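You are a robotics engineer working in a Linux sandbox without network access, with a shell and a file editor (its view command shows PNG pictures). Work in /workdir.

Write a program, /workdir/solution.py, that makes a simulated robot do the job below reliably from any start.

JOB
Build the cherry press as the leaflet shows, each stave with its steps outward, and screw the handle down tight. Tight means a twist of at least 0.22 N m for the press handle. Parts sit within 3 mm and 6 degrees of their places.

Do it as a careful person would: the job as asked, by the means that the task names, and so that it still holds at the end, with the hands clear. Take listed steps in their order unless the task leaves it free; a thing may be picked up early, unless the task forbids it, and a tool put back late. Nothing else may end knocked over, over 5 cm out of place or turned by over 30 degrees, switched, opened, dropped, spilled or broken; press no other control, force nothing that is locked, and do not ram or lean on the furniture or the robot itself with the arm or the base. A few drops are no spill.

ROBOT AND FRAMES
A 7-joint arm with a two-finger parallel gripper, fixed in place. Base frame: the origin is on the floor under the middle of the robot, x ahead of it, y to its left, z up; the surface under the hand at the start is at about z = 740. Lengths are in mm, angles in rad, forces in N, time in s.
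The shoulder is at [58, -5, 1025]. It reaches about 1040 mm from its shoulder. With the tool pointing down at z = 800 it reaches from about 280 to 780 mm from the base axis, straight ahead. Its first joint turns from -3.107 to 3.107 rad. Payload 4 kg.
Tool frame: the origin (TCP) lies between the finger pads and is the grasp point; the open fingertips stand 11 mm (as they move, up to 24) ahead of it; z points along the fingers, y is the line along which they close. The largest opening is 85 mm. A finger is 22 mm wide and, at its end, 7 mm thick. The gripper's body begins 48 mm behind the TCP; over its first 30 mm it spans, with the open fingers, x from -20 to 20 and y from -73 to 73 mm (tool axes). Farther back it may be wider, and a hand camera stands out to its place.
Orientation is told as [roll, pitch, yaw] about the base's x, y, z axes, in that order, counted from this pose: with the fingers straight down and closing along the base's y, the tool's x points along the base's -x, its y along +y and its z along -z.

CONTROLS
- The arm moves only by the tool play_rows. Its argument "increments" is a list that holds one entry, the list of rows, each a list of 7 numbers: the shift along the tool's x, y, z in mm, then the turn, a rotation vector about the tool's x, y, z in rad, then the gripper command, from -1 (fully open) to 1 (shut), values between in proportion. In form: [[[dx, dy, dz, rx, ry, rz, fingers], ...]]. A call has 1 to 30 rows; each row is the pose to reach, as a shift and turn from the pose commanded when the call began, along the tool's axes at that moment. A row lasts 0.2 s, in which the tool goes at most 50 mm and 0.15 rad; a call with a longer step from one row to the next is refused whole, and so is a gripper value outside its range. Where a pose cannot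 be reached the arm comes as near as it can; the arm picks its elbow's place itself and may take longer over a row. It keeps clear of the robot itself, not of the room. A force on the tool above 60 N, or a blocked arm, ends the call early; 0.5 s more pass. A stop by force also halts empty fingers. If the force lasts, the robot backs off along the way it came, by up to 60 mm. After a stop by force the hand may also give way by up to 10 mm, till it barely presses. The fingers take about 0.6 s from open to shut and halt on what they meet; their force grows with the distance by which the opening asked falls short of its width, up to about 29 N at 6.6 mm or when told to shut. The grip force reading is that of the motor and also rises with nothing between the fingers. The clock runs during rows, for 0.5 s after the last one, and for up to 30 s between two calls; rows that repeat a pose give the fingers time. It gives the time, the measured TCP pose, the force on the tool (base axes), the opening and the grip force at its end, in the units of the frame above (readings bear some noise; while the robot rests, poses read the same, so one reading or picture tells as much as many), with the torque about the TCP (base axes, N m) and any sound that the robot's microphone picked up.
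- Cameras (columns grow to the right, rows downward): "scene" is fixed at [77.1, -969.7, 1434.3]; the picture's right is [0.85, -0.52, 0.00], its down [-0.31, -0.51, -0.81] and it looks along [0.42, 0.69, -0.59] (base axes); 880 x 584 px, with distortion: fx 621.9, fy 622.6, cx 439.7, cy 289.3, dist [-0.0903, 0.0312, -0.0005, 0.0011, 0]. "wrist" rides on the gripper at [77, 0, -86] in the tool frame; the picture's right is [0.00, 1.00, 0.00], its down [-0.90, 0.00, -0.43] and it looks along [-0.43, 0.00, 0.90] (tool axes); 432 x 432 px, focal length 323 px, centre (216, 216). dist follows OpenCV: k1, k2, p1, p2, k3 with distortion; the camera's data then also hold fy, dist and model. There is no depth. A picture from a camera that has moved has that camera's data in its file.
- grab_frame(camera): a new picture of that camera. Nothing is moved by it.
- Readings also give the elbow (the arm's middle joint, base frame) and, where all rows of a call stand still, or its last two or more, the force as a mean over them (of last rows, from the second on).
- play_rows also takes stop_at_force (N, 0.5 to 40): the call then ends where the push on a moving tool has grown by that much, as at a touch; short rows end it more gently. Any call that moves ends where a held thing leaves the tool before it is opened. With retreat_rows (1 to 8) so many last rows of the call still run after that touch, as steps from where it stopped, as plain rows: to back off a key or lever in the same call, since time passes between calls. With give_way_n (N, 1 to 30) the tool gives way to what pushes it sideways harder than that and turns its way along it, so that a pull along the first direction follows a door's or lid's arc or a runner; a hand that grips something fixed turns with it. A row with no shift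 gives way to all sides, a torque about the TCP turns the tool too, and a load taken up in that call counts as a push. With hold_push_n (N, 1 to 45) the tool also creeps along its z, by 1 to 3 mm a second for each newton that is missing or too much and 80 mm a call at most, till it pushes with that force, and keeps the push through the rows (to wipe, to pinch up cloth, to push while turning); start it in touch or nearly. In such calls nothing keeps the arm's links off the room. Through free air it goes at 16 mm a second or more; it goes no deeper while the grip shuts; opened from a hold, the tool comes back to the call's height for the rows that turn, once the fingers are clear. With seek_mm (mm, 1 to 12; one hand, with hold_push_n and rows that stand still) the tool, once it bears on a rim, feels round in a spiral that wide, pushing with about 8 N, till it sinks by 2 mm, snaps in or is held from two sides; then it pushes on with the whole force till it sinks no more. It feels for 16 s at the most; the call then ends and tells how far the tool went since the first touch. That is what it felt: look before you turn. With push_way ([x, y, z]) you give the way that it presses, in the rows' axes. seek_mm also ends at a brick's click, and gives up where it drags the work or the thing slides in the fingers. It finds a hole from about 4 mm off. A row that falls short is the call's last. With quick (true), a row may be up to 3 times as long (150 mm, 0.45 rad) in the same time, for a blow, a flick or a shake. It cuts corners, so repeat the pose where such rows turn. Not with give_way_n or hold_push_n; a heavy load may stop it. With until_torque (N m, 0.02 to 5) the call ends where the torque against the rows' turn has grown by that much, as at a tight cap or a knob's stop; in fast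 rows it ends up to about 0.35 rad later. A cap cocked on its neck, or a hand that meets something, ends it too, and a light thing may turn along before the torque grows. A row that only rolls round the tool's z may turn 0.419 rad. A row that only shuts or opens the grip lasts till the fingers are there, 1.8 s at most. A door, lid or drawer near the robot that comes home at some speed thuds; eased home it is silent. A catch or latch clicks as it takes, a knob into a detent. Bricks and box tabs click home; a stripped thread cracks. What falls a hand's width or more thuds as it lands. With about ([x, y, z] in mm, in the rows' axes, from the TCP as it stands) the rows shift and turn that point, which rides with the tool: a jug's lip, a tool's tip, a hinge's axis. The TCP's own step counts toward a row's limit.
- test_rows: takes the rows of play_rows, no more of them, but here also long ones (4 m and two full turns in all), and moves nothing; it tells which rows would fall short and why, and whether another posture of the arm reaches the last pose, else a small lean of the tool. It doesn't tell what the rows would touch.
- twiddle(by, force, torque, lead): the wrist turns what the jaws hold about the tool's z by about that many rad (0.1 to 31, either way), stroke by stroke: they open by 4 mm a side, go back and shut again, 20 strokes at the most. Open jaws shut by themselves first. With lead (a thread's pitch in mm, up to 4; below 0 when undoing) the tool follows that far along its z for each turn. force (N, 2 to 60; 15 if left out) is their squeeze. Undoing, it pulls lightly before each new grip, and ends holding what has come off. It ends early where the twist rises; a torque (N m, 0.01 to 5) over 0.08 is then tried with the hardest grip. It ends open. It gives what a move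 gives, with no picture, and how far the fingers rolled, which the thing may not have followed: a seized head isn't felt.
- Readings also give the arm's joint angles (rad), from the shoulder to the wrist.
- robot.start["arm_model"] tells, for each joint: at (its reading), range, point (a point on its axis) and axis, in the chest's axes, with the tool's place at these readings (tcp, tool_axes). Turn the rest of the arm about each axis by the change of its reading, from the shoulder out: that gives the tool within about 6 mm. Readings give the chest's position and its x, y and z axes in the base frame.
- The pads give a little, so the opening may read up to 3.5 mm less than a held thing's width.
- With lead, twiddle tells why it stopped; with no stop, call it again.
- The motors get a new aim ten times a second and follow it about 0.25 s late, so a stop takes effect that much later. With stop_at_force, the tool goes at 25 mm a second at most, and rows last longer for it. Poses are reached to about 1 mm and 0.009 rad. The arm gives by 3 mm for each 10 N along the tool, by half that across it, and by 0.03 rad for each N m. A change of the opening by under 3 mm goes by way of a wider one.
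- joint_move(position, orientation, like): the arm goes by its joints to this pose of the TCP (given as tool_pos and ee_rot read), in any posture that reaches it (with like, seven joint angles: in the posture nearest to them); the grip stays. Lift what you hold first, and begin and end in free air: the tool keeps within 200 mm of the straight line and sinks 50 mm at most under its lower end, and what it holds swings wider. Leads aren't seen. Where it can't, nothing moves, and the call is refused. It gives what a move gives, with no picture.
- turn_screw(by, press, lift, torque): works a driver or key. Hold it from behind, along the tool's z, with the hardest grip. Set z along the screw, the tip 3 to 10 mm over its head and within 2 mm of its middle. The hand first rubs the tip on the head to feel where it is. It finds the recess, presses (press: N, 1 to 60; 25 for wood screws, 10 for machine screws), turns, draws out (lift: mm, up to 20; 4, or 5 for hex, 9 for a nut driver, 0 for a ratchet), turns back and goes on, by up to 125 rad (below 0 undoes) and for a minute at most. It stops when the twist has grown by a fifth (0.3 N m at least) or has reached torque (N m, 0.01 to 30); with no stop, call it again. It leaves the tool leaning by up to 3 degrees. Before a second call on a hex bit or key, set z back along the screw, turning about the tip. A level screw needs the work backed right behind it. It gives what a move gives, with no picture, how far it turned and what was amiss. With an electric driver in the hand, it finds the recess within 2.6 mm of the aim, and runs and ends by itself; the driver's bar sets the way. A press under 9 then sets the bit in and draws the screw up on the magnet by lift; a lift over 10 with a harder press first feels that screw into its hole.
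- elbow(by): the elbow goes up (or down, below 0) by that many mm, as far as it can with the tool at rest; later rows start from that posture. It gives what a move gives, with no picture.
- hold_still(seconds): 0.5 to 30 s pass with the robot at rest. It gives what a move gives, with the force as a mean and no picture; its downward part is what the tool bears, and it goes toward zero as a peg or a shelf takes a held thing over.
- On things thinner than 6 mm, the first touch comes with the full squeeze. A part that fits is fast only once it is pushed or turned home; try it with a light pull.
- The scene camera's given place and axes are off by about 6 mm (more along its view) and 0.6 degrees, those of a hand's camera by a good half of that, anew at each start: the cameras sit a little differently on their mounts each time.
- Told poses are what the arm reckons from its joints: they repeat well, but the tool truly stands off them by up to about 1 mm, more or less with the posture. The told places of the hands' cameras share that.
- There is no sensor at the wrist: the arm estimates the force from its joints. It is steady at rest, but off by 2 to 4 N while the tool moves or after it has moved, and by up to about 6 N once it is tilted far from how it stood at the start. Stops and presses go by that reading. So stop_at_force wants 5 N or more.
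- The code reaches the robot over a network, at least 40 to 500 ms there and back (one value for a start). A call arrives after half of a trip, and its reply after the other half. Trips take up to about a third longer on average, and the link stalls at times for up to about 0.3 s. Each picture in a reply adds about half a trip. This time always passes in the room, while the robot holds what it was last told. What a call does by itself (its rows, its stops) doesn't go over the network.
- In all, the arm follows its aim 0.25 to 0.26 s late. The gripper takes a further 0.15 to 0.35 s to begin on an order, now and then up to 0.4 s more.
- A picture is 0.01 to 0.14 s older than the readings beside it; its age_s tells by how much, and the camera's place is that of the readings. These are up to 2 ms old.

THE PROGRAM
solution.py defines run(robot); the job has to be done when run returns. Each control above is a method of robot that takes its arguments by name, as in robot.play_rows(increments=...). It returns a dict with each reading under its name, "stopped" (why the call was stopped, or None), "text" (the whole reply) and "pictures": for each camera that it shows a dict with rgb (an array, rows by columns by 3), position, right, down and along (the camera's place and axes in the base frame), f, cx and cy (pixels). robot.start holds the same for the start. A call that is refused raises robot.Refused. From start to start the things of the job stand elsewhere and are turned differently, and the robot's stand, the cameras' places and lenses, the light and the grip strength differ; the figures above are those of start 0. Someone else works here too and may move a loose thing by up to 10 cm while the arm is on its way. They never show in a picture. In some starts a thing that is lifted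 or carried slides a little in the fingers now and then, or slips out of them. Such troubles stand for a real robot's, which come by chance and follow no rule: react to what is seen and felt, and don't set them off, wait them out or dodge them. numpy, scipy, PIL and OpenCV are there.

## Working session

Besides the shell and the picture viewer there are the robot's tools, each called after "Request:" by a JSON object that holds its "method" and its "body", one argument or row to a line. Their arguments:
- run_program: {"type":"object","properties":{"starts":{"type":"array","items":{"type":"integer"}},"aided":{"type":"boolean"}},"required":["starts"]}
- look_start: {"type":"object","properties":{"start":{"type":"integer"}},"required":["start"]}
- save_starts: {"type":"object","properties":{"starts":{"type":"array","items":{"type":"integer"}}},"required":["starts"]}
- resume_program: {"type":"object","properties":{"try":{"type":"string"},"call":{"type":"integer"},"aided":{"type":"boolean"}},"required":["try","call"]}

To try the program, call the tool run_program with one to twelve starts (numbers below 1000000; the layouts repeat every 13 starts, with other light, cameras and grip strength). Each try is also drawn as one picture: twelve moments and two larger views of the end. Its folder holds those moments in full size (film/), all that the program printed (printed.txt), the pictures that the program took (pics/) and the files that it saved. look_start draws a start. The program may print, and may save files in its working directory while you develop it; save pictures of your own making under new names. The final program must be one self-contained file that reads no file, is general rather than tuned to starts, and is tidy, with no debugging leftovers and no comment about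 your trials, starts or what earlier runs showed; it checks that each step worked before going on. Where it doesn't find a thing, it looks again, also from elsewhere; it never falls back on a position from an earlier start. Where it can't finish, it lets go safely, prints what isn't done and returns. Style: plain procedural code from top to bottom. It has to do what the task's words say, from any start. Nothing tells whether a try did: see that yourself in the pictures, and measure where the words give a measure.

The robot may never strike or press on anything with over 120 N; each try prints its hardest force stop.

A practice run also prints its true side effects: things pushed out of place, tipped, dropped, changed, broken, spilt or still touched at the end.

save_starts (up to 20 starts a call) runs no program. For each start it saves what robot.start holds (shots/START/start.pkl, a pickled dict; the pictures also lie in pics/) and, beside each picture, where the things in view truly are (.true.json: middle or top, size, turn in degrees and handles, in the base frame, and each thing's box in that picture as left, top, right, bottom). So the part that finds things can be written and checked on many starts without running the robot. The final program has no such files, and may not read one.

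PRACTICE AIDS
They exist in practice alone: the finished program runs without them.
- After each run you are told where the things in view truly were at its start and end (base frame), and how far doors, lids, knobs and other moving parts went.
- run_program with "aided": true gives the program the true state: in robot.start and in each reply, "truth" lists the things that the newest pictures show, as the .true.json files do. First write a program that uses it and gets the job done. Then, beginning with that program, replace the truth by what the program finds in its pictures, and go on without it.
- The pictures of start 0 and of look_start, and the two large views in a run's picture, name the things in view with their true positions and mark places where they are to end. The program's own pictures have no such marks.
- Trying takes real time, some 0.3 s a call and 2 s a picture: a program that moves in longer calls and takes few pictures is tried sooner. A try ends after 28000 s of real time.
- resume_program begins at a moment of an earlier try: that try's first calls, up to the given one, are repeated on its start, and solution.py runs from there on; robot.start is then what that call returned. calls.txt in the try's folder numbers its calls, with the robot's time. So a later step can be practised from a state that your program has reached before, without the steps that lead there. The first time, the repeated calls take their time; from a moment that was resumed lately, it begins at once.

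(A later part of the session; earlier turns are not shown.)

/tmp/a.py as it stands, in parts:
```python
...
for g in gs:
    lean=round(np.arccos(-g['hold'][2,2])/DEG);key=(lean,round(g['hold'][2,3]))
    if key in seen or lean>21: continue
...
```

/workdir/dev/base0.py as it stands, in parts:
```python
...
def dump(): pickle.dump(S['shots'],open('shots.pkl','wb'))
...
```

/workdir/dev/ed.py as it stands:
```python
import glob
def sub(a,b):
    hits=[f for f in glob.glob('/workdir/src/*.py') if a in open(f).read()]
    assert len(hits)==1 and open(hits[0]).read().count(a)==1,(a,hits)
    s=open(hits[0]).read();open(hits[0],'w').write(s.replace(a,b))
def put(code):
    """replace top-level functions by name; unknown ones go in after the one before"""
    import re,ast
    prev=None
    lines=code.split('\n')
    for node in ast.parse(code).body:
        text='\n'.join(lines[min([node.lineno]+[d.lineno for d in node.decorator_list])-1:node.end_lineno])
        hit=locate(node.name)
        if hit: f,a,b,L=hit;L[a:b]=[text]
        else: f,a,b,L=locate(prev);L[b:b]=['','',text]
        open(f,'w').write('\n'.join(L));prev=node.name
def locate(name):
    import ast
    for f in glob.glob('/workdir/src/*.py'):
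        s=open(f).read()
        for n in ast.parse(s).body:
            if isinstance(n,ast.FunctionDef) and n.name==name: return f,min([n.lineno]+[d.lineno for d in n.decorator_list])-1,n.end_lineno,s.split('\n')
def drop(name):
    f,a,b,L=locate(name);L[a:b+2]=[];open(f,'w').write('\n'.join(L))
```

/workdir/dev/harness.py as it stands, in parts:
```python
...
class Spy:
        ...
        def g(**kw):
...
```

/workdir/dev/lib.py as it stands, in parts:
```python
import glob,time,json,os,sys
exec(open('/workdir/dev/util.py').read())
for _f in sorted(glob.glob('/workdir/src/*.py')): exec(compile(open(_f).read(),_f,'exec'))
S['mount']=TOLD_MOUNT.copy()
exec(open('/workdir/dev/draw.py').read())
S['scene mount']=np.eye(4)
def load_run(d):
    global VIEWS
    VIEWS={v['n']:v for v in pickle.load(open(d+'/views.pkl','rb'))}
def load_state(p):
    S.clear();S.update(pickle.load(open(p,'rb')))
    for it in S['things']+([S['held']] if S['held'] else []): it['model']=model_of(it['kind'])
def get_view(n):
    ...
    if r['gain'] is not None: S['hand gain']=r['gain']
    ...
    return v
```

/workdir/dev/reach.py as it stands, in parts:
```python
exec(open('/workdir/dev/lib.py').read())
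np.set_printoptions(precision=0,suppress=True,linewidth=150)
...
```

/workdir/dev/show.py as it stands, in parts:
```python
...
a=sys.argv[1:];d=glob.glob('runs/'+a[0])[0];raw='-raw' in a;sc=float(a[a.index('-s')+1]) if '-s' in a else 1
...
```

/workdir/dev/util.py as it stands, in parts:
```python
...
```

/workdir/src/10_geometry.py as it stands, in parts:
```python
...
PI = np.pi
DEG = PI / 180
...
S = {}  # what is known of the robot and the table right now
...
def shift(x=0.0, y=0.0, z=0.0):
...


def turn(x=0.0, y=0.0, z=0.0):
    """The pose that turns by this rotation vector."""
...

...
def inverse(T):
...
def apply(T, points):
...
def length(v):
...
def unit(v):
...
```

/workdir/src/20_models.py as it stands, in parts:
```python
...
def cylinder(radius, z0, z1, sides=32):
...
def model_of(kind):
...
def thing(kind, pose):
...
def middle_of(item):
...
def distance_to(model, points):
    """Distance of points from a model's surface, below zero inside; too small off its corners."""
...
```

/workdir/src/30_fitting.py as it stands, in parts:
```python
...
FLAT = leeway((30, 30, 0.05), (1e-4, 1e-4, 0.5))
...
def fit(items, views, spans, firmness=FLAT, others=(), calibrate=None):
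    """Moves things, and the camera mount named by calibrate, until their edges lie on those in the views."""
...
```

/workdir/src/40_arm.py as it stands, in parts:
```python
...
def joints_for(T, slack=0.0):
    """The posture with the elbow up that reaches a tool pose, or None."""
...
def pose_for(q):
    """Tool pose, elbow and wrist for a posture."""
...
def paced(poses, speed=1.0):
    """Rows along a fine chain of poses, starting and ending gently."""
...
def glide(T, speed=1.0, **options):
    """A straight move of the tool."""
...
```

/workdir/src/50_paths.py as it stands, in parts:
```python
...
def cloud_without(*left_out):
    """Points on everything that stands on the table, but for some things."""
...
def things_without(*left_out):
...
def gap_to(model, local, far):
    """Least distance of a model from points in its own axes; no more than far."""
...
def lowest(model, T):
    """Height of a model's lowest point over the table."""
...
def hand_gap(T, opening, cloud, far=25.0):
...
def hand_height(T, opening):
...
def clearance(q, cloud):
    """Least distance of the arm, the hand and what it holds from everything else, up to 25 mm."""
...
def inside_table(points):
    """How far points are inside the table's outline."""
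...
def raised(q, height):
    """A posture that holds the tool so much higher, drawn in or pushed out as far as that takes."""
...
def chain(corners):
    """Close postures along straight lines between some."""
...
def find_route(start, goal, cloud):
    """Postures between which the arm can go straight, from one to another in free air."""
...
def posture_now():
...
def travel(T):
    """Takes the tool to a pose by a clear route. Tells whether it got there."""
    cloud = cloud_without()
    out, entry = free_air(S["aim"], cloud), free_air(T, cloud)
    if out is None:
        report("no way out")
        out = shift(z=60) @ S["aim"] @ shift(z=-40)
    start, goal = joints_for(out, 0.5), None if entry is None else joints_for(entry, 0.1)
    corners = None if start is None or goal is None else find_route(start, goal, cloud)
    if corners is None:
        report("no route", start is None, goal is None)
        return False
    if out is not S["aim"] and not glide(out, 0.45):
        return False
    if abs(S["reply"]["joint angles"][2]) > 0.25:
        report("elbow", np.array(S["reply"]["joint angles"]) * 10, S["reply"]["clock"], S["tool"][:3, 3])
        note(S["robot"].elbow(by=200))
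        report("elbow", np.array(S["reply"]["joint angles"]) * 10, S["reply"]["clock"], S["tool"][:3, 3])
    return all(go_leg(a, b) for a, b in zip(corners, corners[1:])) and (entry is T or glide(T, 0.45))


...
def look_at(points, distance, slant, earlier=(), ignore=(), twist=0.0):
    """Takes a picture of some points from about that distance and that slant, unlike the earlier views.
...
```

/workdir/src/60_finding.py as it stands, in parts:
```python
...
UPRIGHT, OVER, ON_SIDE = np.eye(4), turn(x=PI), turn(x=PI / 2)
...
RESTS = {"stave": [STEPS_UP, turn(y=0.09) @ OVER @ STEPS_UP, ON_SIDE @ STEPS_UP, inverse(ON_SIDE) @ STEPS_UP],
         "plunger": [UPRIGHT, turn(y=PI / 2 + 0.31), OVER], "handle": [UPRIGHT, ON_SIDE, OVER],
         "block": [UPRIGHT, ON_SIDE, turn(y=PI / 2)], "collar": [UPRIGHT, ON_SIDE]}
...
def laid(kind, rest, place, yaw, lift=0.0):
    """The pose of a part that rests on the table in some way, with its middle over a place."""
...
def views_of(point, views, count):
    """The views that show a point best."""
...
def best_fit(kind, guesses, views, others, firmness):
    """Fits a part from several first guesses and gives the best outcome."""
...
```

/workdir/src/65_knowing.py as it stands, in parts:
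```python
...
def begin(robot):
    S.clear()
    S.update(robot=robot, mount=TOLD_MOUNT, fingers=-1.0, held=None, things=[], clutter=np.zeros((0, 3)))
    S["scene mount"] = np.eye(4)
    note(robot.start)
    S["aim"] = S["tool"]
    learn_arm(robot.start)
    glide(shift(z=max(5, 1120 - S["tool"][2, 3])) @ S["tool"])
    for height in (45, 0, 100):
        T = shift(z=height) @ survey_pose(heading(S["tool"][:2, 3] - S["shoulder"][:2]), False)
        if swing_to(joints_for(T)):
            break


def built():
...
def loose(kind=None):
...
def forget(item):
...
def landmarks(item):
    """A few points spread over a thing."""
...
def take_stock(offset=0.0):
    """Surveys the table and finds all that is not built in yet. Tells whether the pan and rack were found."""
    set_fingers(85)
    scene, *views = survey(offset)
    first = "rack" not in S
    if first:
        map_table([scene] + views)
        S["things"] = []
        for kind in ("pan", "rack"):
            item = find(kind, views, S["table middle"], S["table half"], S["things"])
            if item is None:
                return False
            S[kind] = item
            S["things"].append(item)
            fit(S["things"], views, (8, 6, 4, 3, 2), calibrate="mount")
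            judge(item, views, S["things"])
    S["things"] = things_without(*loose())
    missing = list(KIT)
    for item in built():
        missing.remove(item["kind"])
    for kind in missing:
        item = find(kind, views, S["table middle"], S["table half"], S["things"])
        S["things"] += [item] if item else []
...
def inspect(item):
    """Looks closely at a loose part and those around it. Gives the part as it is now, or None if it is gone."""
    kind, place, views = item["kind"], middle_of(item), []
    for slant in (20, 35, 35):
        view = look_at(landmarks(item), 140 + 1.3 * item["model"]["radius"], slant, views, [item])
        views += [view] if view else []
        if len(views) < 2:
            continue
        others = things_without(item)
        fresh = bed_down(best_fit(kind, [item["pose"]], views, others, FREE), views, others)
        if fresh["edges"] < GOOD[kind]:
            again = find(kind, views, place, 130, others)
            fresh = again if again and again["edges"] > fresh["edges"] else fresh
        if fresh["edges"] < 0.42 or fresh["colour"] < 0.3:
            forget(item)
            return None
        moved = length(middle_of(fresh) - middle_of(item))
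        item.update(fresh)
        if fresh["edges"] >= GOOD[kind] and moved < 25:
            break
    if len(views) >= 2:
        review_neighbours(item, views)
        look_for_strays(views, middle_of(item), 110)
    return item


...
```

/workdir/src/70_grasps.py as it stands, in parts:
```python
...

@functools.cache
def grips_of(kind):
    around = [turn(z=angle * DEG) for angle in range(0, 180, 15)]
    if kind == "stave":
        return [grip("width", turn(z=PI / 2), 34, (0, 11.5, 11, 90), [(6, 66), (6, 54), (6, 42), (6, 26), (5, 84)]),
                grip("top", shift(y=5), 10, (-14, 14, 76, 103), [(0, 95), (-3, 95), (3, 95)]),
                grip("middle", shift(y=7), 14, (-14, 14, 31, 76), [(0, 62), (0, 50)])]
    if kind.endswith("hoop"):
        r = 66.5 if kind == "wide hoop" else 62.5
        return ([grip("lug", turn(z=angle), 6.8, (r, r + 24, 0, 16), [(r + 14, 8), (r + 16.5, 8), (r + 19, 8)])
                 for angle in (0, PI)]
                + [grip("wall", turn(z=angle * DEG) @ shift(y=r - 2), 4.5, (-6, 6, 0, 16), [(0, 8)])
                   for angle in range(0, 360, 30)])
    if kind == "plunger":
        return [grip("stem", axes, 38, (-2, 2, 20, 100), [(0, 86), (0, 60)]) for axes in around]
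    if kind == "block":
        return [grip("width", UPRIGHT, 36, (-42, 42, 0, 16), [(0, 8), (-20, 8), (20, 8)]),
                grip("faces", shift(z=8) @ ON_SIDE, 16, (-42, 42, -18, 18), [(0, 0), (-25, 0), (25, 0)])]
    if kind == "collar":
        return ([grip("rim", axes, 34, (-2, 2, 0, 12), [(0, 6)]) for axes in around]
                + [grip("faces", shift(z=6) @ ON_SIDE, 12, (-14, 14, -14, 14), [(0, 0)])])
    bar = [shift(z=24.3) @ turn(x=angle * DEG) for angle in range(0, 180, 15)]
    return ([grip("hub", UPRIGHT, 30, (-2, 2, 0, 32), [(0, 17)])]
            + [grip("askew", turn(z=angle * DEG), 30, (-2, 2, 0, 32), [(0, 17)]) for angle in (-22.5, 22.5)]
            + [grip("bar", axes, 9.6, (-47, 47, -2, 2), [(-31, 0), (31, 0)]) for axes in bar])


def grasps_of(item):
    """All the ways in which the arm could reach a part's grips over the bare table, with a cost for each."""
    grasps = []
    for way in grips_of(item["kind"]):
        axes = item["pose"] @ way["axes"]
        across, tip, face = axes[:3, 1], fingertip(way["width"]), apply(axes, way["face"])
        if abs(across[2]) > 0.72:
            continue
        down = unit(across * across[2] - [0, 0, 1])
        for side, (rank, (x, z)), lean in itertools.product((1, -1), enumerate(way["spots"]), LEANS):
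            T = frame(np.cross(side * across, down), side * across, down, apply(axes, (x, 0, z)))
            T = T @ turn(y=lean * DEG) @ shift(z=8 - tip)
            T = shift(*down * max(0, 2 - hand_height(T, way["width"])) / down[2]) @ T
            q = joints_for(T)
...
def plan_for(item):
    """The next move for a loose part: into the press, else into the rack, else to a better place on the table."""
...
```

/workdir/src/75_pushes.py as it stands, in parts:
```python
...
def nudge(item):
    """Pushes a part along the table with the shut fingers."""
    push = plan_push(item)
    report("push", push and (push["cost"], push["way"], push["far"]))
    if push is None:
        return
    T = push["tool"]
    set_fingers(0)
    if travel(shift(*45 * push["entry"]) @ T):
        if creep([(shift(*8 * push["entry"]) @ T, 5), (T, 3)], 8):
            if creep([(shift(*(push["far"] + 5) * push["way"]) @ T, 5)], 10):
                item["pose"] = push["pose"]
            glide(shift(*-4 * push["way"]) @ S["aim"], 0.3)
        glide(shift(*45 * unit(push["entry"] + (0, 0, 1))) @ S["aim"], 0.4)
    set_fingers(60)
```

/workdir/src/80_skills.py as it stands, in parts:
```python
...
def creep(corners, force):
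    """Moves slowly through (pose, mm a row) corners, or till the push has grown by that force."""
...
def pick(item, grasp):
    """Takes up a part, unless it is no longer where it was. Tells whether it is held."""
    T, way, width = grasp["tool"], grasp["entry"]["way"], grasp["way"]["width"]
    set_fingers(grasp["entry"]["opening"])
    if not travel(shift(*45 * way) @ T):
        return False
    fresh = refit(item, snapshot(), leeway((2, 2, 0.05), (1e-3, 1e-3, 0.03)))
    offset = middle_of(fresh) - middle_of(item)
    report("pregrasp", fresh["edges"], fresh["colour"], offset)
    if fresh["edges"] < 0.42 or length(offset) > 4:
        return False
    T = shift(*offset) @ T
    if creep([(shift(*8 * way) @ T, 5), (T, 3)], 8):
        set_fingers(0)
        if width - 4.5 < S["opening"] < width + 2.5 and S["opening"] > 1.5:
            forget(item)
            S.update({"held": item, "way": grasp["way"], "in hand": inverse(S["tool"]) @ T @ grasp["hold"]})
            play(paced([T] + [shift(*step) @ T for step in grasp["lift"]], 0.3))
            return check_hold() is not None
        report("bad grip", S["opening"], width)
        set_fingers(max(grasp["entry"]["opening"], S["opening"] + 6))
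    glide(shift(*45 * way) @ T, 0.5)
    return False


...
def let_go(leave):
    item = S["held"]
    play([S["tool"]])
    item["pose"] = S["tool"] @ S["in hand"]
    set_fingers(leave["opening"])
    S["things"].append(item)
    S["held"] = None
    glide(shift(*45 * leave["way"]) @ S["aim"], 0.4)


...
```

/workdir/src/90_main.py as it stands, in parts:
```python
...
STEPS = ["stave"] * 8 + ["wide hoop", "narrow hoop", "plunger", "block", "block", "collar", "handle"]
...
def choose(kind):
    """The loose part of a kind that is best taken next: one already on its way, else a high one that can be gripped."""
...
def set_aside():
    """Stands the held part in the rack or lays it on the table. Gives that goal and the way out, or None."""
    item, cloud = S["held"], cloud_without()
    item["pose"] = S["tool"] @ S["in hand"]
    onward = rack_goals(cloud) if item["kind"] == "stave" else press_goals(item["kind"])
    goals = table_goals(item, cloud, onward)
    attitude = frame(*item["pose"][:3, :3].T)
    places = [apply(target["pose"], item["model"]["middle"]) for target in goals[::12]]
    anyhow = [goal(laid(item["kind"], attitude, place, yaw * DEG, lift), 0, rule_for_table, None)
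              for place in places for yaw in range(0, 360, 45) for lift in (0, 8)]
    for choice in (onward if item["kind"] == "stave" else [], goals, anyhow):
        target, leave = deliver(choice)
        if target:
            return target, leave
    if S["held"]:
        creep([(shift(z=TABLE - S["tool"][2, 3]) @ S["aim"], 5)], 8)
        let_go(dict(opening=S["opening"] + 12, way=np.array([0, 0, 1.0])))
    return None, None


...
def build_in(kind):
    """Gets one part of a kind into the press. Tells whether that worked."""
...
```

```bash
cd /workdir && sed -i "s/np.arccos(-g\['hold'\]\[2,2\])/np.arccos(min(1,-g['hold'][2,2]))/" /tmp/a.py && python3 /tmp/a.py; python3 - <<'E'
import pickle,numpy as np
C=pickle.load(open('/workdir/runs/015_start1/calls.pkl','rb'))
for c in C[69:82]: print(c[0],c[1],'' if c[1]!='play_rows' else len(c[2]['increments'][0]),[c[3].get(k) for k in('tool_pos','joint angles','grip_width')],[t['centre'] for t in c[3]['truth'] if 'stave' in t['name'] and t['centre'][2]>775])
E
python3 dev/show.py 015_start4 762 766 768 771; cp v/a.png v/b.png; python3 dev/show.py 015_start1 64 67 70 82; python3 -c "
import cv2,numpy as np
cv2.imwrite('v/a.png',np.vstack([cv2.imread('v/b.png'),cv2.imread('v/a.png')]))"
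```

```text
(0, 101) [-3.6, -3.7, -3.4, -3.5] {'pan': 5.9} (0, 101) [-3.6, -3.7, -3.4, -3.5] {'pan': 5.9} (0, 101) [-3.2, -2.9, -2.8, -3.0] {'pan': 5.9} 
(10, 100) [-3.6, -3.7, -3.4, -3.5] {'pan': 6.3} (10, 100) [-3.6, -3.7, -3.4, -3.5] {'pan': 6.3} (10, 100) [-3.2, -3.0, -2.8, -3.0] {'pan': 6.4} 
(20, 96) [-3.6, -3.7, -3.7, -3.5] {'pan': 7.6} (20, 96) [-3.6, -3.7, -3.7, -3.5] {'pan': 7.6} (20, 96) [-3.2, -3.0, -2.8, -3.0] {'pan': 7.4} 
(0, 75) [-15.1, -15.1, -15.1, -15.1] {'pan': -15.1} (0, 75) [-15.1, -15.1, -15.1, -15.1] {'pan': -15.1} (0, 75) [-15.1, -15.1, -15.1, -15.1] {'pan': -15.1} 
(10, 74) [-11.1, -11.1, -11.1, -12.1] {'pan': -11.1} (10, 74) [-11.1, -11.1, -11.1, -12.1] {'pan': -11.1} (10, 74) [-11.3, -11.3, -11.3, -11.4] {'pan': -11.3} 
(20, 71) [-11.2, -12.7, -13.1, -13.8] {'pan': 0.6} (20, 71) [-11.2, -12.7, -13.1, -13.8] {'pan': 0.6} (20, 71) [-10.7, -10.5, -10.5, -12.0] {'pan': 0.5} 
L12
689.794295000504
50 [1.03 1.39 0.19 0.85 1.8  1.36] 7.7 9.0 244 False None
40 [0.98 1.28 0.32 0.68 1.71 1.35] 9.0 9.0 298 False 2.6784823065160444
32 [0.93 1.22 0.38 0.55 1.66 1.38] 7.7 9.0 301 False 0.9522558503363646
25 [0.88 1.18 0.41 0.43 1.62 1.42] 3.8 9.0 303 False 0.48611484912276937
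20 [0.84 1.15 0.43 0.35 1.6  1.46] 0.8 9.0 305 False 0.6573603376749191
10 [0.76 1.13 0.43 0.17 1.58 1.53] -5.1 9.0 309 False 2.178325610862062
0 [ 0.68  1.13  0.42 -0.    1.59  1.61] -6.7 9.0 312 False 5.277070939372329
-10 [ 0.6   1.16  0.37 -0.17  1.63  1.68] -5.1 9.0 316 False 4.4846574921998466
-20 [ 0.52  1.22  0.29 -0.34  1.7   1.74] 0.8 9.0 319 False None
-25 [ 0.49  1.26  0.22 -0.43  1.75  1.75] 4.1 9.0 321 False None
40 [0.98 1.29 0.31 0.68 1.72 1.36] 9.0 9.0 298 False None
32 [0.93 1.22 0.37 0.55 1.66 1.38] 9.0 9.0 301 False 1.0602020932852212
25 [0.88 1.18 0.41 0.43 1.63 1.42] 5.2 9.0 303 False 0.5452647623480601
20 [0.84 1.16 0.42 0.35 1.61 1.45] 2.5 9.0 305 False 0.6963090461255061
10 [0.77 1.13 0.43 0.17 1.59 1.53] -4.2 9.0 308 False 2.1915122355676275
0 [ 0.68  1.13  0.42 -0.    1.59  1.61] -6.7 9.0 312 False 5.261659162378624
-10 [ 0.6   1.15  0.38 -0.17  1.63  1.68] -6.2 9.0 316 False 4.386398069105656
-20 [ 0.53  1.21  0.3  -0.34  1.69  1.73] -1.8 9.0 319 False None
-25 [ 0.49  1.25  0.24 -0.43  1.74  1.75] 1.4 9.0 321 False None
50 [1.03 1.38 0.21 0.85 1.79 1.35] 9.0 9.0 246 False None
40 [0.97 1.27 0.33 0.68 1.7  1.35] 9.0 9.0 299 False 2.4715337561587645
32 [0.92 1.21 0.39 0.55 1.65 1.38] 5.4 9.0 301 False 0.8586939331803568
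25 [0.87 1.17 0.42 0.43 1.62 1.42] 1.4 9.0 303 False 0.4337647025737898
20 [0.84 1.15 0.43 0.35 1.6  1.46] -1.8 9.0 305 False 0.6225025289528314
10 [0.76 1.13 0.44 0.17 1.58 1.54] -6.2 9.0 309 False 2.1667245208521244
0 [ 0.68  1.13  0.42 -0.    1.6   1.62] -6.7 9.0 312 False 5.294637434165879
-10 [ 0.6   1.16  0.37 -0.17  1.64  1.69] -4.2 9.0 316 False None
-20 [ 0.52  1.22  0.28 -0.35  1.71  1.74] 2.5 9.0 319 False None
-25 [ 0.48  1.27  0.2  -0.43  1.76  1.75] 5.2 9.0 321 False None
-25 [ 0.49  1.26  0.22 -0.43  1.75 -1.39] 4.1 9.0 321 False None
-20 [ 0.52  1.22  0.29 -0.34  1.7  -1.41] 0.8 9.0 319 False None
-10 [ 0.6   1.16  0.37 -0.17  1.63 -1.46] -5.1 9.0 316 False 2.9846574921998466
0 [ 0.68  1.13  0.42 -0.    1.59 -1.53] -6.7 9.0 312 False 5.277070939372329
10 [ 0.76  1.13  0.43  0.17  1.58 -1.61] -5.1 9.0 309 False 3.6783256108620614
20 [ 0.84  1.15  0.43  0.35  1.6  -1.69] 0.8 9.0 305 False 2.1573603376749193
25 [ 0.88  1.18  0.41  0.43  1.62 -1.72] 3.8 9.0 303 False 1.9861148491227694
32 [ 0.93  1.22  0.38  0.55  1.66 -1.76] 7.7 9.0 301 False 2.452255850336365
40 [ 0.98  1.28  0.32  0.68  1.71 -1.79] 9.0 9.0 298 False 4.178482306516044
50 [ 1.03  1.39  0.19  0.85  1.8  -1.78] 7.7 9.0 244 False None
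-25 [ 0.49  1.25  0.24 -0.43  1.74 -1.39] 1.4 9.0 321 False None
-20 [ 0.53  1.21  0.3  -0.34  1.69 -1.41] -1.8 9.0 319 False None
-10 [ 0.6   1.15  0.38 -0.17  1.63 -1.46] -6.2 9.0 316 False 2.886398069105656
0 [ 0.68  1.13  0.42 -0.    1.59 -1.53] -6.7 9.0 312 False 5.261659162378624
10 [ 0.77  1.13  0.43  0.17  1.59 -1.61] -4.2 9.0 308 False 3.6915122355676275
20 [ 0.84  1.16  0.42  0.35  1.61 -1.69] 2.5 9.0 305 False 2.196309046125506
25 [ 0.88  1.18  0.41  0.43  1.63 -1.72] 5.2 9.0 303 False 2.04526476234806
32 [ 0.93  1.22  0.37  0.55  1.66 -1.76] 9.0 9.0 301 False 2.560202093285221
40 [ 0.98  1.29  0.31  0.68  1.72 -1.79] 9.0 9.0 298 False None
-25 [ 0.48  1.27  0.2  -0.43  1.76 -1.4 ] 5.2 9.0 321 False None
-20 [ 0.52  1.22  0.28 -0.35  1.71 -1.4 ] 2.5 9.0 319 False None
-10 [ 0.6   1.16  0.37 -0.17  1.64 -1.45] -4.2 9.0 316 False None
0 [ 0.68  1.13  0.42 -0.    1.6  -1.53] -6.7 9.0 312 False 5.294637434165879
10 [ 0.76  1.13  0.44  0.17  1.58 -1.61] -6.2 9.0 309 False 3.666724520852124
20 [ 0.84  1.15  0.43  0.35  1.6  -1.68] -1.8 9.0 305 False 2.122502528952831
25 [ 0.87  1.17  0.42  0.43  1.62 -1.72] 1.4 9.0 303 False 1.9337647025737899
32 [ 0.92  1.21  0.39  0.55  1.65 -1.76] 5.4 9.0 301 False 2.3586939331803567
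40 [ 0.97  1.27  0.33  0.68  1.7  -1.79] 9.0 9.0 299 False 3.9715337561587645
50 [ 1.03  1.38  0.21  0.85  1.79 -1.79] 9.0 9.0 246 False None
70 grab_frame  [None, None, None] [[667.0, 344.0, 801.0]]
71 play_rows 1 [[667.3, 328.6, 785.4], [0.394, 1.108, 0.379, 1.138, -1.159, 1.122, -1.145], 34.0] [[667.0, 344.0, 801.0]]
72 play_rows 2 [[667.0, 329.1, 785.4], [0.396, 1.108, 0.379, 1.14, -1.159, 1.122, -1.145], 47.9] [[666.0, 344.0, 800.0]]
73 play_rows 5 [[667.2, 314.0, 827.4], [0.391, 1.04, 0.419, 1.148, -1.138, 1.187, -1.173], 47.9] [[666.0, 344.0, 800.0]]
74 play_rows 2 [[667.2, 314.2, 827.2], [0.391, 1.042, 0.419, 1.148, -1.138, 1.187, -1.173], 34.0] [[667.0, 344.0, 801.0]]
75 play_rows 5 [[666.9, 274.3, 854.4], [0.337, 0.988, 0.428, 1.171, -1.103, 1.244, -1.15], 34.0] [[667.0, 306.0, 829.0]]
76 elbow  [[666.9, 274.3, 854.3], [0.286, 0.976, 0.319, 1.166, -1.021, 1.196, -1.182], 34.0] [[667.0, 306.0, 829.0]]
77 play_rows 4 [[666.4, 274.4, 904.1], [0.291, 0.913, 0.333, 1.127, -0.983, 1.264, -1.26], 34.0] [[666.0, 306.0, 879.0]]
78 play_rows 30 [[633.2, 292.9, 897.4], [0.45, 0.78, 0.066, 1.196, -0.192, 0.988, 0.759], 34.0] [[634.0, 292.0, 857.0]]
79 play_rows 24 [[641.5, 334.9, 955.3], [0.525, 0.705, -0.208, 1.241, 0.506, 0.911, 2.236], 34.0] [[666.0, 335.0, 924.0]]
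80 play_rows 4 [[641.8, 335.0, 904.7], [0.539, 0.756, -0.18, 1.314, 0.545, 0.794, 2.171], 34.0] [[666.0, 336.0, 873.0]]
81 play_rows 2 [[646.2, 339.8, 900.1], [0.552, 0.771, -0.159, 1.295, 0.524, 0.787, 2.192], 34.0] [[671.0, 341.0, 868.0]]
82 grab_frame  [None, None, None] [[671.0, 341.0, 869.0]]
```

View /workdir/v/a.png

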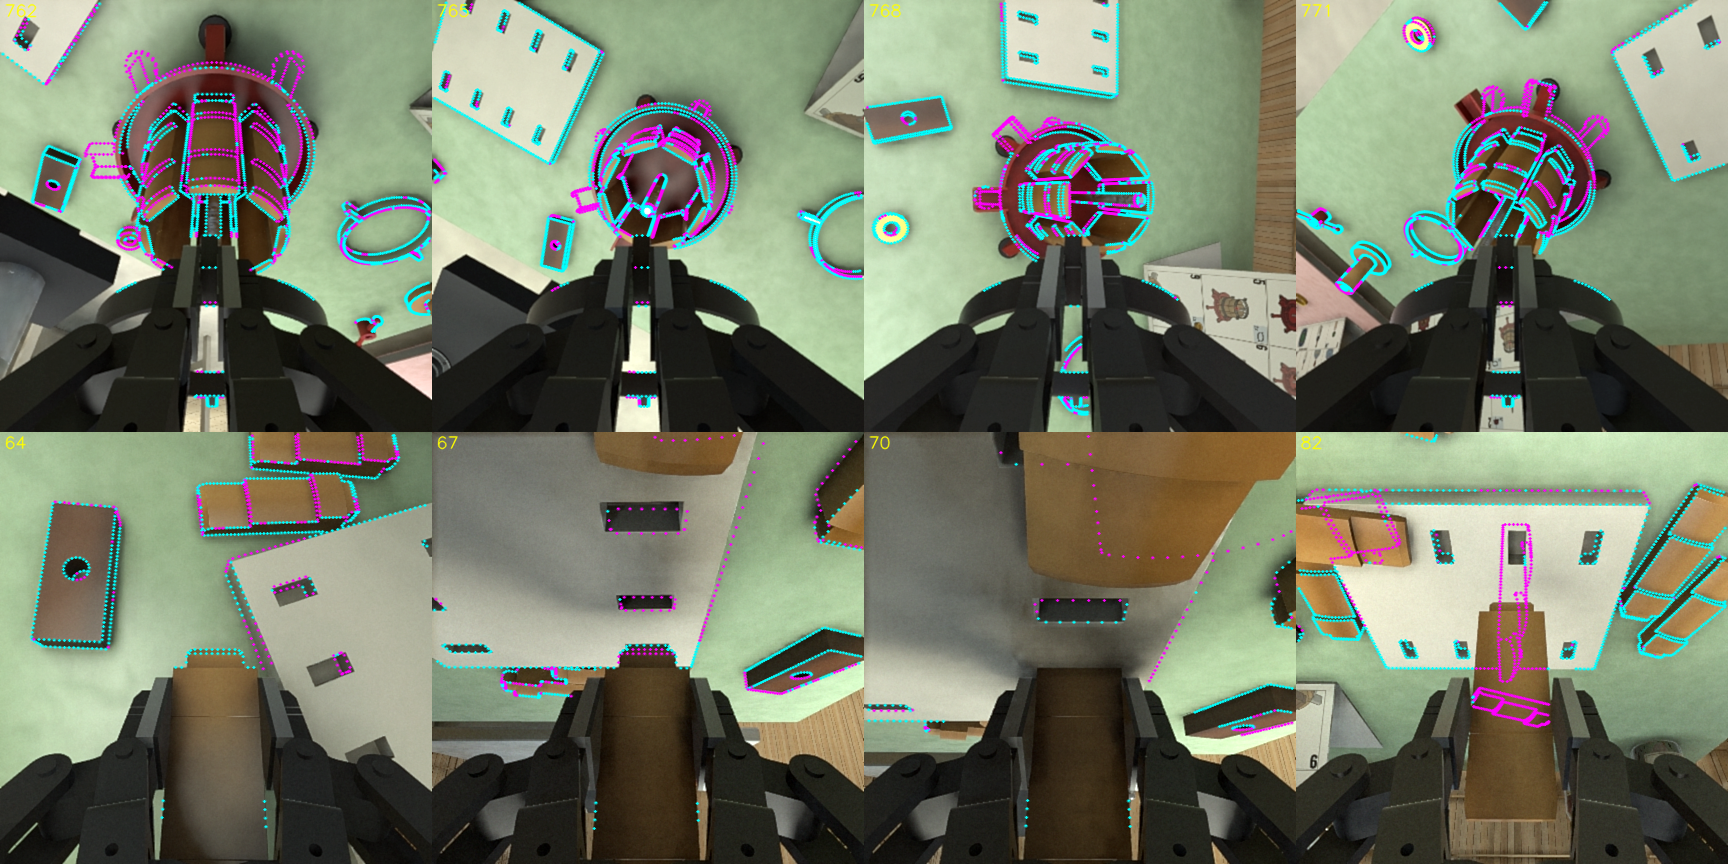

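```bash
cd /workdir && python3 - <<'E'
import pickle,numpy as np,glob
np.set_printoptions(precision=2,suppress=True,linewidth=150)
ok=[];dr=[]
for d in sorted(glob.glob('/workdir/runs/015_*')):
    C=[c for c in pickle.load(open(d+'/calls.pkl','rb')) if 'joint angles' in c[3]]
    ref=[int(l.split()[0]) for l in open(d+'/log.txt') if 'refused' in l]
    for n in ref[:3]:
        i=max(k for k,c in enumerate(C) if c[0]<=n);j=i+1
        while len(C[j][2].get('increments',[[]])[0])==30: j+=1
        print(d[-7:],n,np.subtract(C[j][3]['joint angles'],C[i][3]['joint angles']),C[i][3]['tool_pos'][2],C[j][3]['tool_pos'][2])
    for a,b in zip(C,C[1:]):
        if b[1]=='joint_move' and b[0]>4: ok.append(np.r_[np.abs(np.subtract(b[3]['joint angles'],a[3]['joint angles'])),np.abs(np.subtract(b[3]['joint angles'],b[2]['like'])).max()]);dr.append(abs(a[3]['joint angles'][2]))
print(np.percentile(ok,[50,90,99,100],axis=0),np.percentile(dr,[50,90,99,100]))
E
```

```text
_start1 64 [ 0.04  0.26  0.39 -0.66  0.48  0.71 -3.6 ] 814.4 820.8
_start1 77 [ 0.23 -0.21 -0.54  0.11  1.49 -0.35  3.5 ] 904.1 955.3
_start1 219 [ 0.01  0.12 -0.3  -0.22  0.59  0.27  2.95] 873.5 865.4
_start2 433 [-0.03  0.01  1.36 -0.03 -1.28  0.49 -4.53] 952.0 1070.1
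_start2 1235 [ 0.78 -0.02  0.41  0.01  0.06  0.   -0.06] 1074.8 1075.2
_start3 483 [ 0.07 -0.16 -0.03  0.71  0.66  0.11  3.35] 813.0 904.0
_start3 544 [ 0.67 -0.01  0.3   0.    0.05  0.01 -0.05] 1075.1 1075.4
_start4 315 [ 0.12 -0.37  0.2   1.62  1.93 -0.68  2.63] 817.6 884.3
_start4 714 [-0.44  0.13  0.23 -0.05  0.17  0.54 -2.82] 862.0 858.3
_start5 222 [-0.41  0.38  0.08  0.1   0.46 -0.07  1.27] 1180.6 941.3
_start7 369 [ 0.04 -0.03  0.04  0.38  0.59  0.2   3.31] 814.4 904.0
_start7 422 [ 0.81 -0.01  0.44  0.    0.06  0.01 -0.07] 1075.3 1075.1
_start7 755 [ 0.83 -0.01  0.44  0.01  0.07  0.01 -0.07] 1075.1 1075.7
_start8 399 [-0.43  0.35  0.2  -0.06 -0.52 -0.31 -1.6 ] 1170.4 1010.8
_start8 554 [ 0.81 -0.02  0.43  0.01  0.07  0.   -0.07] 1075.0 1074.8
_start9 142 [ 1.14 -0.56  0.33  0.17 -0.48 -0.03 -3.79] 816.6 1148.8
_start9 193 [-0.59  0.2  -0.21 -0.61  1.02  0.36 -3.62] 811.5 858.8
_start9 408 [ 0.36 -0.37  0.19  0.81 -0.5  -0.16 -2.67] 862.3 913.7
[[0.35 0.17 0.03 0.25 0.45 0.15 0.42 0.03]
 [0.69 0.42 0.09 0.65 0.83 0.56 1.52 0.06]
 [1.06 0.73 0.2  1.17 1.67 0.97 3.96 0.14]
 [2.48 1.09 1.13 1.36 2.2  1.52 4.8  1.47]] [0.03 0.07 0.17 1.14]
```

```bash
cd /workdir && python3 - <<'E'
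import pickle,numpy as np,glob
np.set_printoptions(precision=2,suppress=True,linewidth=150)
for d in sorted(glob.glob('/workdir/runs/015_*')):
    C=[c for c in pickle.load(open(d+'/calls.pkl','rb')) if 'joint angles' in c[3]]
    k=0
    for a,b in zip(C,C[1:]):
        if b[1]=='joint_move' and b[0]>4:
            e=np.abs(np.subtract(b[3]['joint angles'],b[2]['like'])).max();dq=np.abs(np.subtract(b[3]['joint angles'],a[3]['joint angles'])).max();dt=b[3]['clock']-a[3]['clock']
            if e>0.25 and k<3: k+=1;print(d[-7:],b[0],np.array(a[3]['joint angles']),np.array(b[2]['like']),np.array(b[3]['joint angles']),round(dt,1))
E
```

```text
_start3 143 [ 0.96  0.97 -0.02  0.92 -0.1   1.8  -0.21] [ 0.12  0.57  0.    1.22 -0.59  1.32 -1.56] [ 0.26  0.7  -0.02  1.11 -0.54  1.49 -1.24] 5.2
_start5 393 [-0.14  1.02 -0.05  0.48 -0.44  1.96  2.11] [-0.04  1.12  0.    1.06  0.69  1.74  0.65] [-0.15  0.9  -0.01  0.78 -0.4   1.72  2.12] 2.8
```

```bash
cd /workdir && nproc
cat > /tmp/e.py <<'E'
exec(open('/workdir/dev/ed.py').read())
put('''
@functools.cache
def skin_of(kind):
    """Points all over a part's surface."""
    model = model_of(kind)
    low, high = model["hull"].min(0), model["hull"].max(0)
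    step = 6.0 if kind in ("pan", "rack") else 4.0
    grid = np.stack(np.meshgrid(*[np.linspace(a, b, int((b - a) / step) + 2) for a, b in zip(low, high)]), -1)
    grid = grid.reshape(-1, 3)
    depth = np.concatenate([distance_to(model, part) for part in np.array_split(grid, 20)])
    marks = model["marks"][np.abs(distance_to(model, model["marks"])) < 0.1]
    points = np.vstack([marks, grid[(depth < 0.01) & (depth > -0.6 * step)]])
    return points[np.unique((points / (step / 2)).round(), axis=0, return_index=True)[1]]


def free_air(T, cloud, opening=None):
    """The nearest pose with room all round, also for that opening, to which a clear straight move leads from T."""
    def room_at(P, slack):
        q = joints_for(P, slack)
        return -999 if q is None else clearance(q, cloud)

    def can_open(P):
        return opening is None or min(hand_gap(P, opening, cloud), hand_height(P, opening)) > 10

    first, up, back = room_at(T, 0.5), np.array([0, 0, 1.0]), -T[:3, 2]
    if first > 23 and can_open(T):
        return T
    sides = [up + share * turn(z=k * PI / 4)[:3, 0] for share in (0.5, 1.5) for k in range(8)]
    best = np.inf, None
    for way in map(unit, [up, up + back, back] + sides):
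        cost = 0
        for far in range(8, 180, 8):
            P = shift(*far * way) @ T
            room = room_at(P, 0.1)
            cost += 32 - room
            if room < min(0.7 * first, first - 1.5) or cost > best[0]:
                break
            if room > 23 and can_open(P):
                best = cost, P
                break
    return best[1]


def back_out(opening=None):
    """Takes the hand into free air, and there sets the fingers if an opening is given."""
    out = free_air(S["aim"], cloud_without(), opening)
    if out is None:
        report("no way out")
        out = shift(z=60) @ S["aim"] @ shift(z=-40)
    clear = out is S["aim"] or glide(out, 0.45)
    if opening is not None and abs(opening - S["opening"]) > 1:
        set_fingers(opening)
    return clear


def go_leg(a, b):
    """Goes from one posture to another. Long legs go by the joints, because rows would let the elbow wander."""
    if np.abs(b - a)[[0, 3, 5]].max() < 0.3:
        return play(paced([S["aim"]] + [pose_for(q)[0] for q in chain([a, b])[1:]], 0.8))
    first, half, last = (pose_for(q)[0][:3, 3] for q in (a, (a + b) / 2, b))
    plain = np.abs(b - a).max() < 2.4 and length(half - (first + last) / 2) < 150 and half[2] > min(first[2], last[2]) - 25
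    arrived = swing_to(b) if plain else None
    return go_leg(a, (a + b) / 2) and go_leg((a + b) / 2, b) if arrived is None else arrived


def travel(T):
    """Takes the tool to a pose by a clear route. Tells whether it got there."""
    cloud = cloud_without()
    entry = free_air(T, cloud)
    if entry is None or not back_out():
        report("no entry", entry is None)
        return False
    corners = find_route(posture_now(), joints_for(entry, 0.5), cloud)
    if corners is None:
        report("no route")
        return False
    return all(go_leg(a, b) for a, b in zip(corners, corners[1:])) and (entry is T or glide(T, 0.45))


def way_out(T, opening, cloud, room):
    """A clear shift by which the open hand can leave a pose, and come to it."""
    up, back, inward = np.array([0, 0, 1.0]), -T[:3, 2], np.r_[unit((S["shoulder"] - T[:3, 3])[:2]), 0]
    for far, way in itertools.product((45, 32), (up + back, back, up, up + back + inward, up + inward)):
        poses = [shift(*unit(way) * step) @ T for step in np.linspace(far + 4, 8, 5)]
        if all(joints_for(P, 0.05) is not None and hand_gap(P, opening, cloud, 5) >= room for P in poses):
            return far * unit(way)
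    return None


def rule_for_hoop(way, hold, lean):
    """By a lug, with the hand leaning outward and the camera over the hoop."""
    if way["name"] != "lug" or hold[0, 3] < 0 or hold[0, 2] < 0 or lean > 55 * DEG:
        return None
    return ((lean - 38 * DEG) / (15 * DEG)) ** 2


def calibrate(views):
    """Finds the hand camera's true mount, and the way the pan is turned, from views with the hand turned every way."""
    pan, close = S["pan"], []
    for slant in (27, 27, 14, 40, 27):
        view = look_at(apply(pan["pose"], cylinder(70, 60, 80, 8)), 270, slant, close, [pan], twist=6)
        close += [view] if view else []
    sure = [item for item in S["things"] if item["edges"] > 0.7 and abs(lowest(item["model"], item["pose"])) < 0.2]
    sure = [pan] + [item for item in sure if item["kind"] in ("rack", "wide hoop", "block", "plunger")]
    fit(sure, close + views, (5, 3), FLAT, S["things"], "mount")
    turns = [pan["pose"] @ turn(z=angle * DEG) for angle in range(0, 360, 15)]
    pan.update(best_fit("pan", turns, close[2:] + views_of(middle_of(pan), views, 1), things_without(pan), FLAT))
    fit(sure, close + views, (3, 2, 2), FLAT, S["things"], "mount")
''')
sub('''    set_fingers(grasp["entry"]["opening"])
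    if not travel(shift(*45 * way) @ T):''','''    back_out(grasp["entry"]["opening"])
    if not travel(shift(*way) @ T):''')
sub("creep([(shift(*8 * way) @ T, 5), (T, 3)], 8)","creep([(shift(*8 * unit(way)) @ T, 5), (T, 3)], 8)")
sub("    glide(shift(*45 * way) @ T, 0.5)","    glide(shift(*way) @ T, 0.5)")
sub('glide(shift(*45 * leave["way"]) @ S["aim"], 0.4)','glide(shift(*leave["way"]) @ S["aim"], 0.4)')
sub('way=np.array([0, 0, 1.0])))','way=(0, 0, 45)))')
sub('''    set_fingers(0)
    if travel(shift(*45 * push["entry"]) @ T):
        if creep([(shift(*8 * push["entry"]) @ T, 5), (T, 3)], 8):''','''    back_out(0)
    if travel(shift(*push["entry"]) @ T):
        if creep([(shift(*8 * unit(push["entry"])) @ T, 5), (T, 3)], 8):''')
sub('''        glide(shift(*45 * unit(push["entry"] + (0, 0, 1))) @ S["aim"], 0.4)
    set_fingers(60)''','''        glide(shift(*(push["entry"] + (0, 0, 45)) / 2) @ S["aim"], 0.4)''')
sub('''    S["things"].append(item)
    set_fingers(60)''','''    S["things"].append(item)''')
sub('''    set_fingers(85)
    scene''','''    back_out(85)
    scene''')
sub('''    kind, place, views = item["kind"], middle_of(item), []
''','''    kind, place, views = item["kind"], middle_of(item), []
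    back_out(max(48, S["opening"]))
''')
E
python3 /tmp/e.py
cat > dev/dry.py <<'E'
# dry.py STATE [seed]: the whole job with a perfect kinematic robot and perfect sight
exec(open('/workdir/dev/lib.py').read())
np.set_printoptions(precision=0,suppress=True,linewidth=150)
load_state(sys.argv[1]);seed=int(sys.argv[2]) if len(sys.argv)>2 else 0
OUT=[];V=os.environ.get('V')
def report(*w):
    if V: print(*[('%s%s'%(x['kind'],middle_of(x)) if isinstance(x,dict) else x) for x in w])
    if w[0]=='plan': OUT.append(w[1]['kind'][:2]+('>'+{None:'T','rack':'R','pan':'P'}[w[2][0]]+('%.0f'%w[2][2] if w[2][2]>8 else '') if w[2] else '>none%s'%middle_of(w[1])[:2]))
    elif w[0] in('no route','no entry','no way out','aside'): OUT.append('['+w[0]+']')
    elif w[0]=='push': OUT.append('[push %s]'%(w[1] and round(w[1][0])))
def _at(T):
    S['aim']=S['tool']=T;q=joints_for(T,.5)
    if q is None or joints_for(T,.12) is None: OUT.append('[REACH]')
    if q is not None: S['reply']['joint angles']=np.insert(q,2,0)
    return True
def play(poses,**o): return _at(poses[-1])
def swing_to(q): return _at(pose_for(q)[0])
def snapshot(): return dict(pose=S['tool'],opening=S['opening'])
def set_fingers(o): S['opening']=S.pop('expect') if o==0 and 'expect' in S else o
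_pick=pick
def pick(item,g):
    S['expect']=g['way']['width'];r=_pick(item,g);S.pop('expect',0);return r
def refit(item,view,f): return dict(thing(item['kind'],item['pose']),edges=.9,colour=.9,merit=100)
def let_down(pose,*a): return _at(pose@inverse(S['in hand']))
def inspect(item):
    back_out(max(48,S['opening']));views=[]
    for slant in(20,35):
        v=look_at(landmarks(item),140+1.3*item['model']['radius'],slant,views,[item]);views+=[v] if v else []
    if len(views)<2: OUT.append('[noview]')
    return item
def take_stock(*a): OUT.append('[survey]');return True
def screw_down(h): h['pose']=S['pan']['pose']@shift(z=194);S['things'].append(h);S['held']=None;return True
if os.path.exists('dev/dry2.py'): exec(open('dev/dry2.py').read())
if seed:
    rng=np.random.default_rng(seed)
    for it in loose():
        for _ in range(200):
            c=middle_of(it)+np.r_[rng.uniform(-70,70,2),0];rests=RESTS.get(it['kind'],[UPRIGHT])
            P=laid(it['kind'],rests[0 if rng.random()<float(os.environ.get('UP',.75)) else rng.integers(len(rests))],c,rng.uniform(0,7))
            if inside_table(c)>35 and length((c-S['shoulder'])[:2])<920 and gap_to(it['model'],apply(inverse(P),cloud_without(it)),9)>3: it['pose']=P;break
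t0=time.time();res='OK'
for kind in STEPS[len(built()):]:
    if not build_in(kind):
        res='FAIL '+kind;pickle.dump(S,open('/tmp/dry_%s_%d.pkl'%(sys.argv[1].split('/')[-1][:-4],seed),'wb'));break
print(sys.argv[1].split('/')[-1],seed,res,'%.0fs'%(time.time()-t0),' '.join(OUT).replace('st>R st>P','ok')[:int(os.environ.get('W',330))])
E
mkdir -p lay; for i in 0 1 2 3 4 5 7 8 9 12; do cp $(ls runs/015_start$i/state_*|head -1) lay/L$i.pkl; done; for i in 6 10 11; do cp $(ls runs/014_start$i/state_*|head -1) lay/L$i.pkl; done
export OMP_NUM_THREADS=1 OPENBLAS_NUM_THREADS=1; time (ls lay/L*.pkl | timeout 550 xargs -P $(nproc) -n1 python3 dev/dry.py)
```

```text
2
L0.pkl 0 OK 50s ok ok ok st>T ok st>T ok ok ok st>T ok wi>P na>T na>P pl>T pl>P bl>P bl>P co>P ha>T ha>P
L1.pkl 0 FAIL stave 36s st>none[649. 222.] [push 0] ok ok [no route] [aside] st>P [no route] [aside] st>P [no route] [aside] st>P [no route] [aside] st>P [no route] [aside] ok [no route] st>P [no route] [aside] st>P [no route] [aside] st>P [no route] [aside] st>P [no route] [aside] ok [no route] [aside]
L10.pkl 0 FAIL stave 136s st>T ok ok st>T ok st>R st>R st>R st>R st>R st>R st>T st>R ok st>T ok st>R st>none[931. 115.] [push 23] st>none[941. 197.] [push 8] st>T ok [survey] [survey] [survey]
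L11.pkl 0 OK 43s st>T ok st>none[154. 544.] [push -1] ok ok ok st>T ok st>T ok ok st>none[487. 667.] [push 0] ok wi>P na>P pl>P bl>P bl>P co>P ha>P
L12.pkl 0 OK 57s ok st>T ok ok [no way out] [REACH] [no route] st>T ok st>T ok ok ok st>T ok wi>P na>T na>P pl>T pl>P bl>P bl>P co>P ha>P
L2.pkl 0 OK 45s ok ok st>T ok st>T ok ok st>T ok ok st>none[315. 794.] [push 2] st>T ok wi>P na>P pl>P bl>P bl>P co>P ha>P
L3.pkl 0 OK 52s st>T ok ok ok ok ok st>none[585. 484.] [push 0] st>T ok st>T ok st>none[617. 371.] [push -1] st>T ok wi>P na>P pl>P bl>P bl>P co>P ha>T ha>P
L4.pkl 0 OK 40s ok st>T ok st>T ok st>T ok ok st>T ok ok ok wi>P na>P pl>P bl>P bl>P co>P ha>P
L5.pkl 0 OK 44s ok ok st>T ok ok ok st>T ok st>T ok st>none[ 504. -302.] [push 0] ok wi>P na>P pl>P bl>P bl>P co>P ha>P
real	9m10.010s
user	8m20.953s
sys	0m0.829s
```

```bash
cd /workdir && export OMP_NUM_THREADS=1 OPENBLAS_NUM_THREADS=1; (python3 -m cProfile -s cumtime dev/dry.py lay/L4.pkl | head -42 | cut -c1-120 | tail -36) & cat > /tmp/a.py <<'E'
exec(open('/workdir/dev/lib.py').read())
np.set_printoptions(precision=2,suppress=True,linewidth=150)
load_state('/tmp/dry_L1_0.pkl')
item=choose('stave');plan=plan_for(item);g=plan['grasp']
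forget(item);S.update({'held':item,'way':g['way'],'in hand':g['hold'],'opening':9.9})
t=plan['goal'];T=shift(z=t['drop']+25)@t['pose']@inverse(S['in hand']);cloud=cloud_without()
o=free_air(T,cloud);print(T[:3,3],o[:3,3],joints_for(T),joints_for(o,.1),clearance(joints_for(o,.1),cloud))
q=joints_for(o,.1)
for h in(50,110,190): r=raised(q,h);print(r,pose_for(r)[0][:3,3],[round(float(clearance(p,cloud))) for p in chain([q,r])])
E
python3 /tmp/a.py; wait
```

```text
[755.68  47.88 935.99] [758.21  45.35 943.15] [-0.16  1.23  0.25 -0.56  1.75 -1.46] [-0.17  1.28  0.1  -0.57  1.83 -1.51] 25.0
[-0.17  1.01  0.53 -0.55  1.69 -1.42] [718.77  52.02 993.15] [25, 25, 25, 25, 25, 25, 25, 25, 23, 21, 18, 16, 13, 11, 10, 11, 9, 5]
[-0.17  1.08  0.19 -0.59  1.92 -1.57] [ 718.77   52.02 1053.15] [25, 25, 25, 25, 23, 22, 17, 11, 7]
[-0.17  0.7   0.71 -0.56  1.8  -1.49] [ 630.03   67.03 1133.15] [25, 25, 25, 25, 25, 22, 19, 22, 18, 14, 9, 5, 0, -1, -2, 5, 13, 19, 25, 25, 25, 25, 25, 25, 25, 25, 25]
    408/1    0.004    0.000   49.702   49.702 {built-in method builtins.exec}
        1    0.000    0.000   49.702   49.702 dry.py:1(<module>)
       15    0.003    0.000   49.181    3.279 90_main.py:80(build_in)
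       27    0.001    0.000   27.454    1.017 90_main.py:48(advance)
    32417    0.480    0.000   20.135    0.001 50_paths.py:25(hand_gap)
    39384    7.074    0.000   18.567    0.000 50_paths.py:14(gap_to)
    13430    0.012    0.000   16.030    0.001 {built-in method builtins.all}
       27    0.003    0.000   14.498    0.537 70_grasps.py:256(plan_for)
    92/43    0.058    0.001   14.301    0.333 70_grasps.py:166(plan_move)
     7950    0.031    0.000   13.401    0.002 50_paths.py:44(clearance)
       92    0.003    0.000   13.112    0.143 50_paths.py:181(travel)
221362/185987    0.040    0.000   11.962    0.000 {built-in method builtins.min}
       27    0.000    0.000   11.932    0.442 90_main.py:11(choose)
      101    0.012    0.000   11.930    0.118 90_main.py:13(rank)
     4441    0.273    0.000   11.872    0.003 70_grasps.py:104(check_grasp)
   944885   11.293    0.000   11.293    0.000 {method 'reduce' of 'numpy.ufunc' objects}
       92    0.008    0.000   10.936    0.119 50_paths.py:127(find_route)
     1021    0.002    0.000   10.736    0.011 {built-in method builtins.any}
       19    0.022    0.001    9.792    0.515 dry.py:25(inspect)
       27    0.001    0.000    9.528    0.353 80_skills.py:155(deliver)
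     2865    0.025    0.000    9.479    0.003 70_grasps.py:76(hand_fits)
   195720    0.128    0.000    9.382    0.000 fromnumeric.py:2589(all)
   196914    0.211    0.000    9.258    0.000 fromnumeric.py:89(_wrapreduction_any_all)
  857/479    0.008    0.000    9.097    0.019 70_grasps.py:153(check_delivery)
       27    0.001    0.000    9.050    0.335 80_skills.py:123(hover_over)
       38    0.726    0.019    8.984    0.236 50_paths.py:201(look_at)
     2412    0.006    0.000    8.773    0.004 90_main.py:15(<genexpr>)
     5386    0.006    0.000    8.661    0.002 50_paths.py:144(<genexpr>)
   196223    3.474    0.000    7.879    0.000 40_arm.py:15(joints_for)
      193    0.811    0.004    6.353    0.033 70_grasps.py:42(grasps_of)
   712768    0.956    0.000    6.137    0.000 10_geometry.py:32(turn)
   161305    5.871    0.000    5.906    0.000 10_geometry.py:52(apply)
  348/237    0.003    0.000    5.486    0.023 70_grasps.py:126(onward_cost)
      257    0.018    0.000    4.650    0.018 50_paths.py:87(free_air)
     2595    0.003    0.000    4.482    0.002 50_paths.py:89(room_at)
     1261    0.047    0.000    3.916    0.003 70_grasps.py:66(way_out)
```

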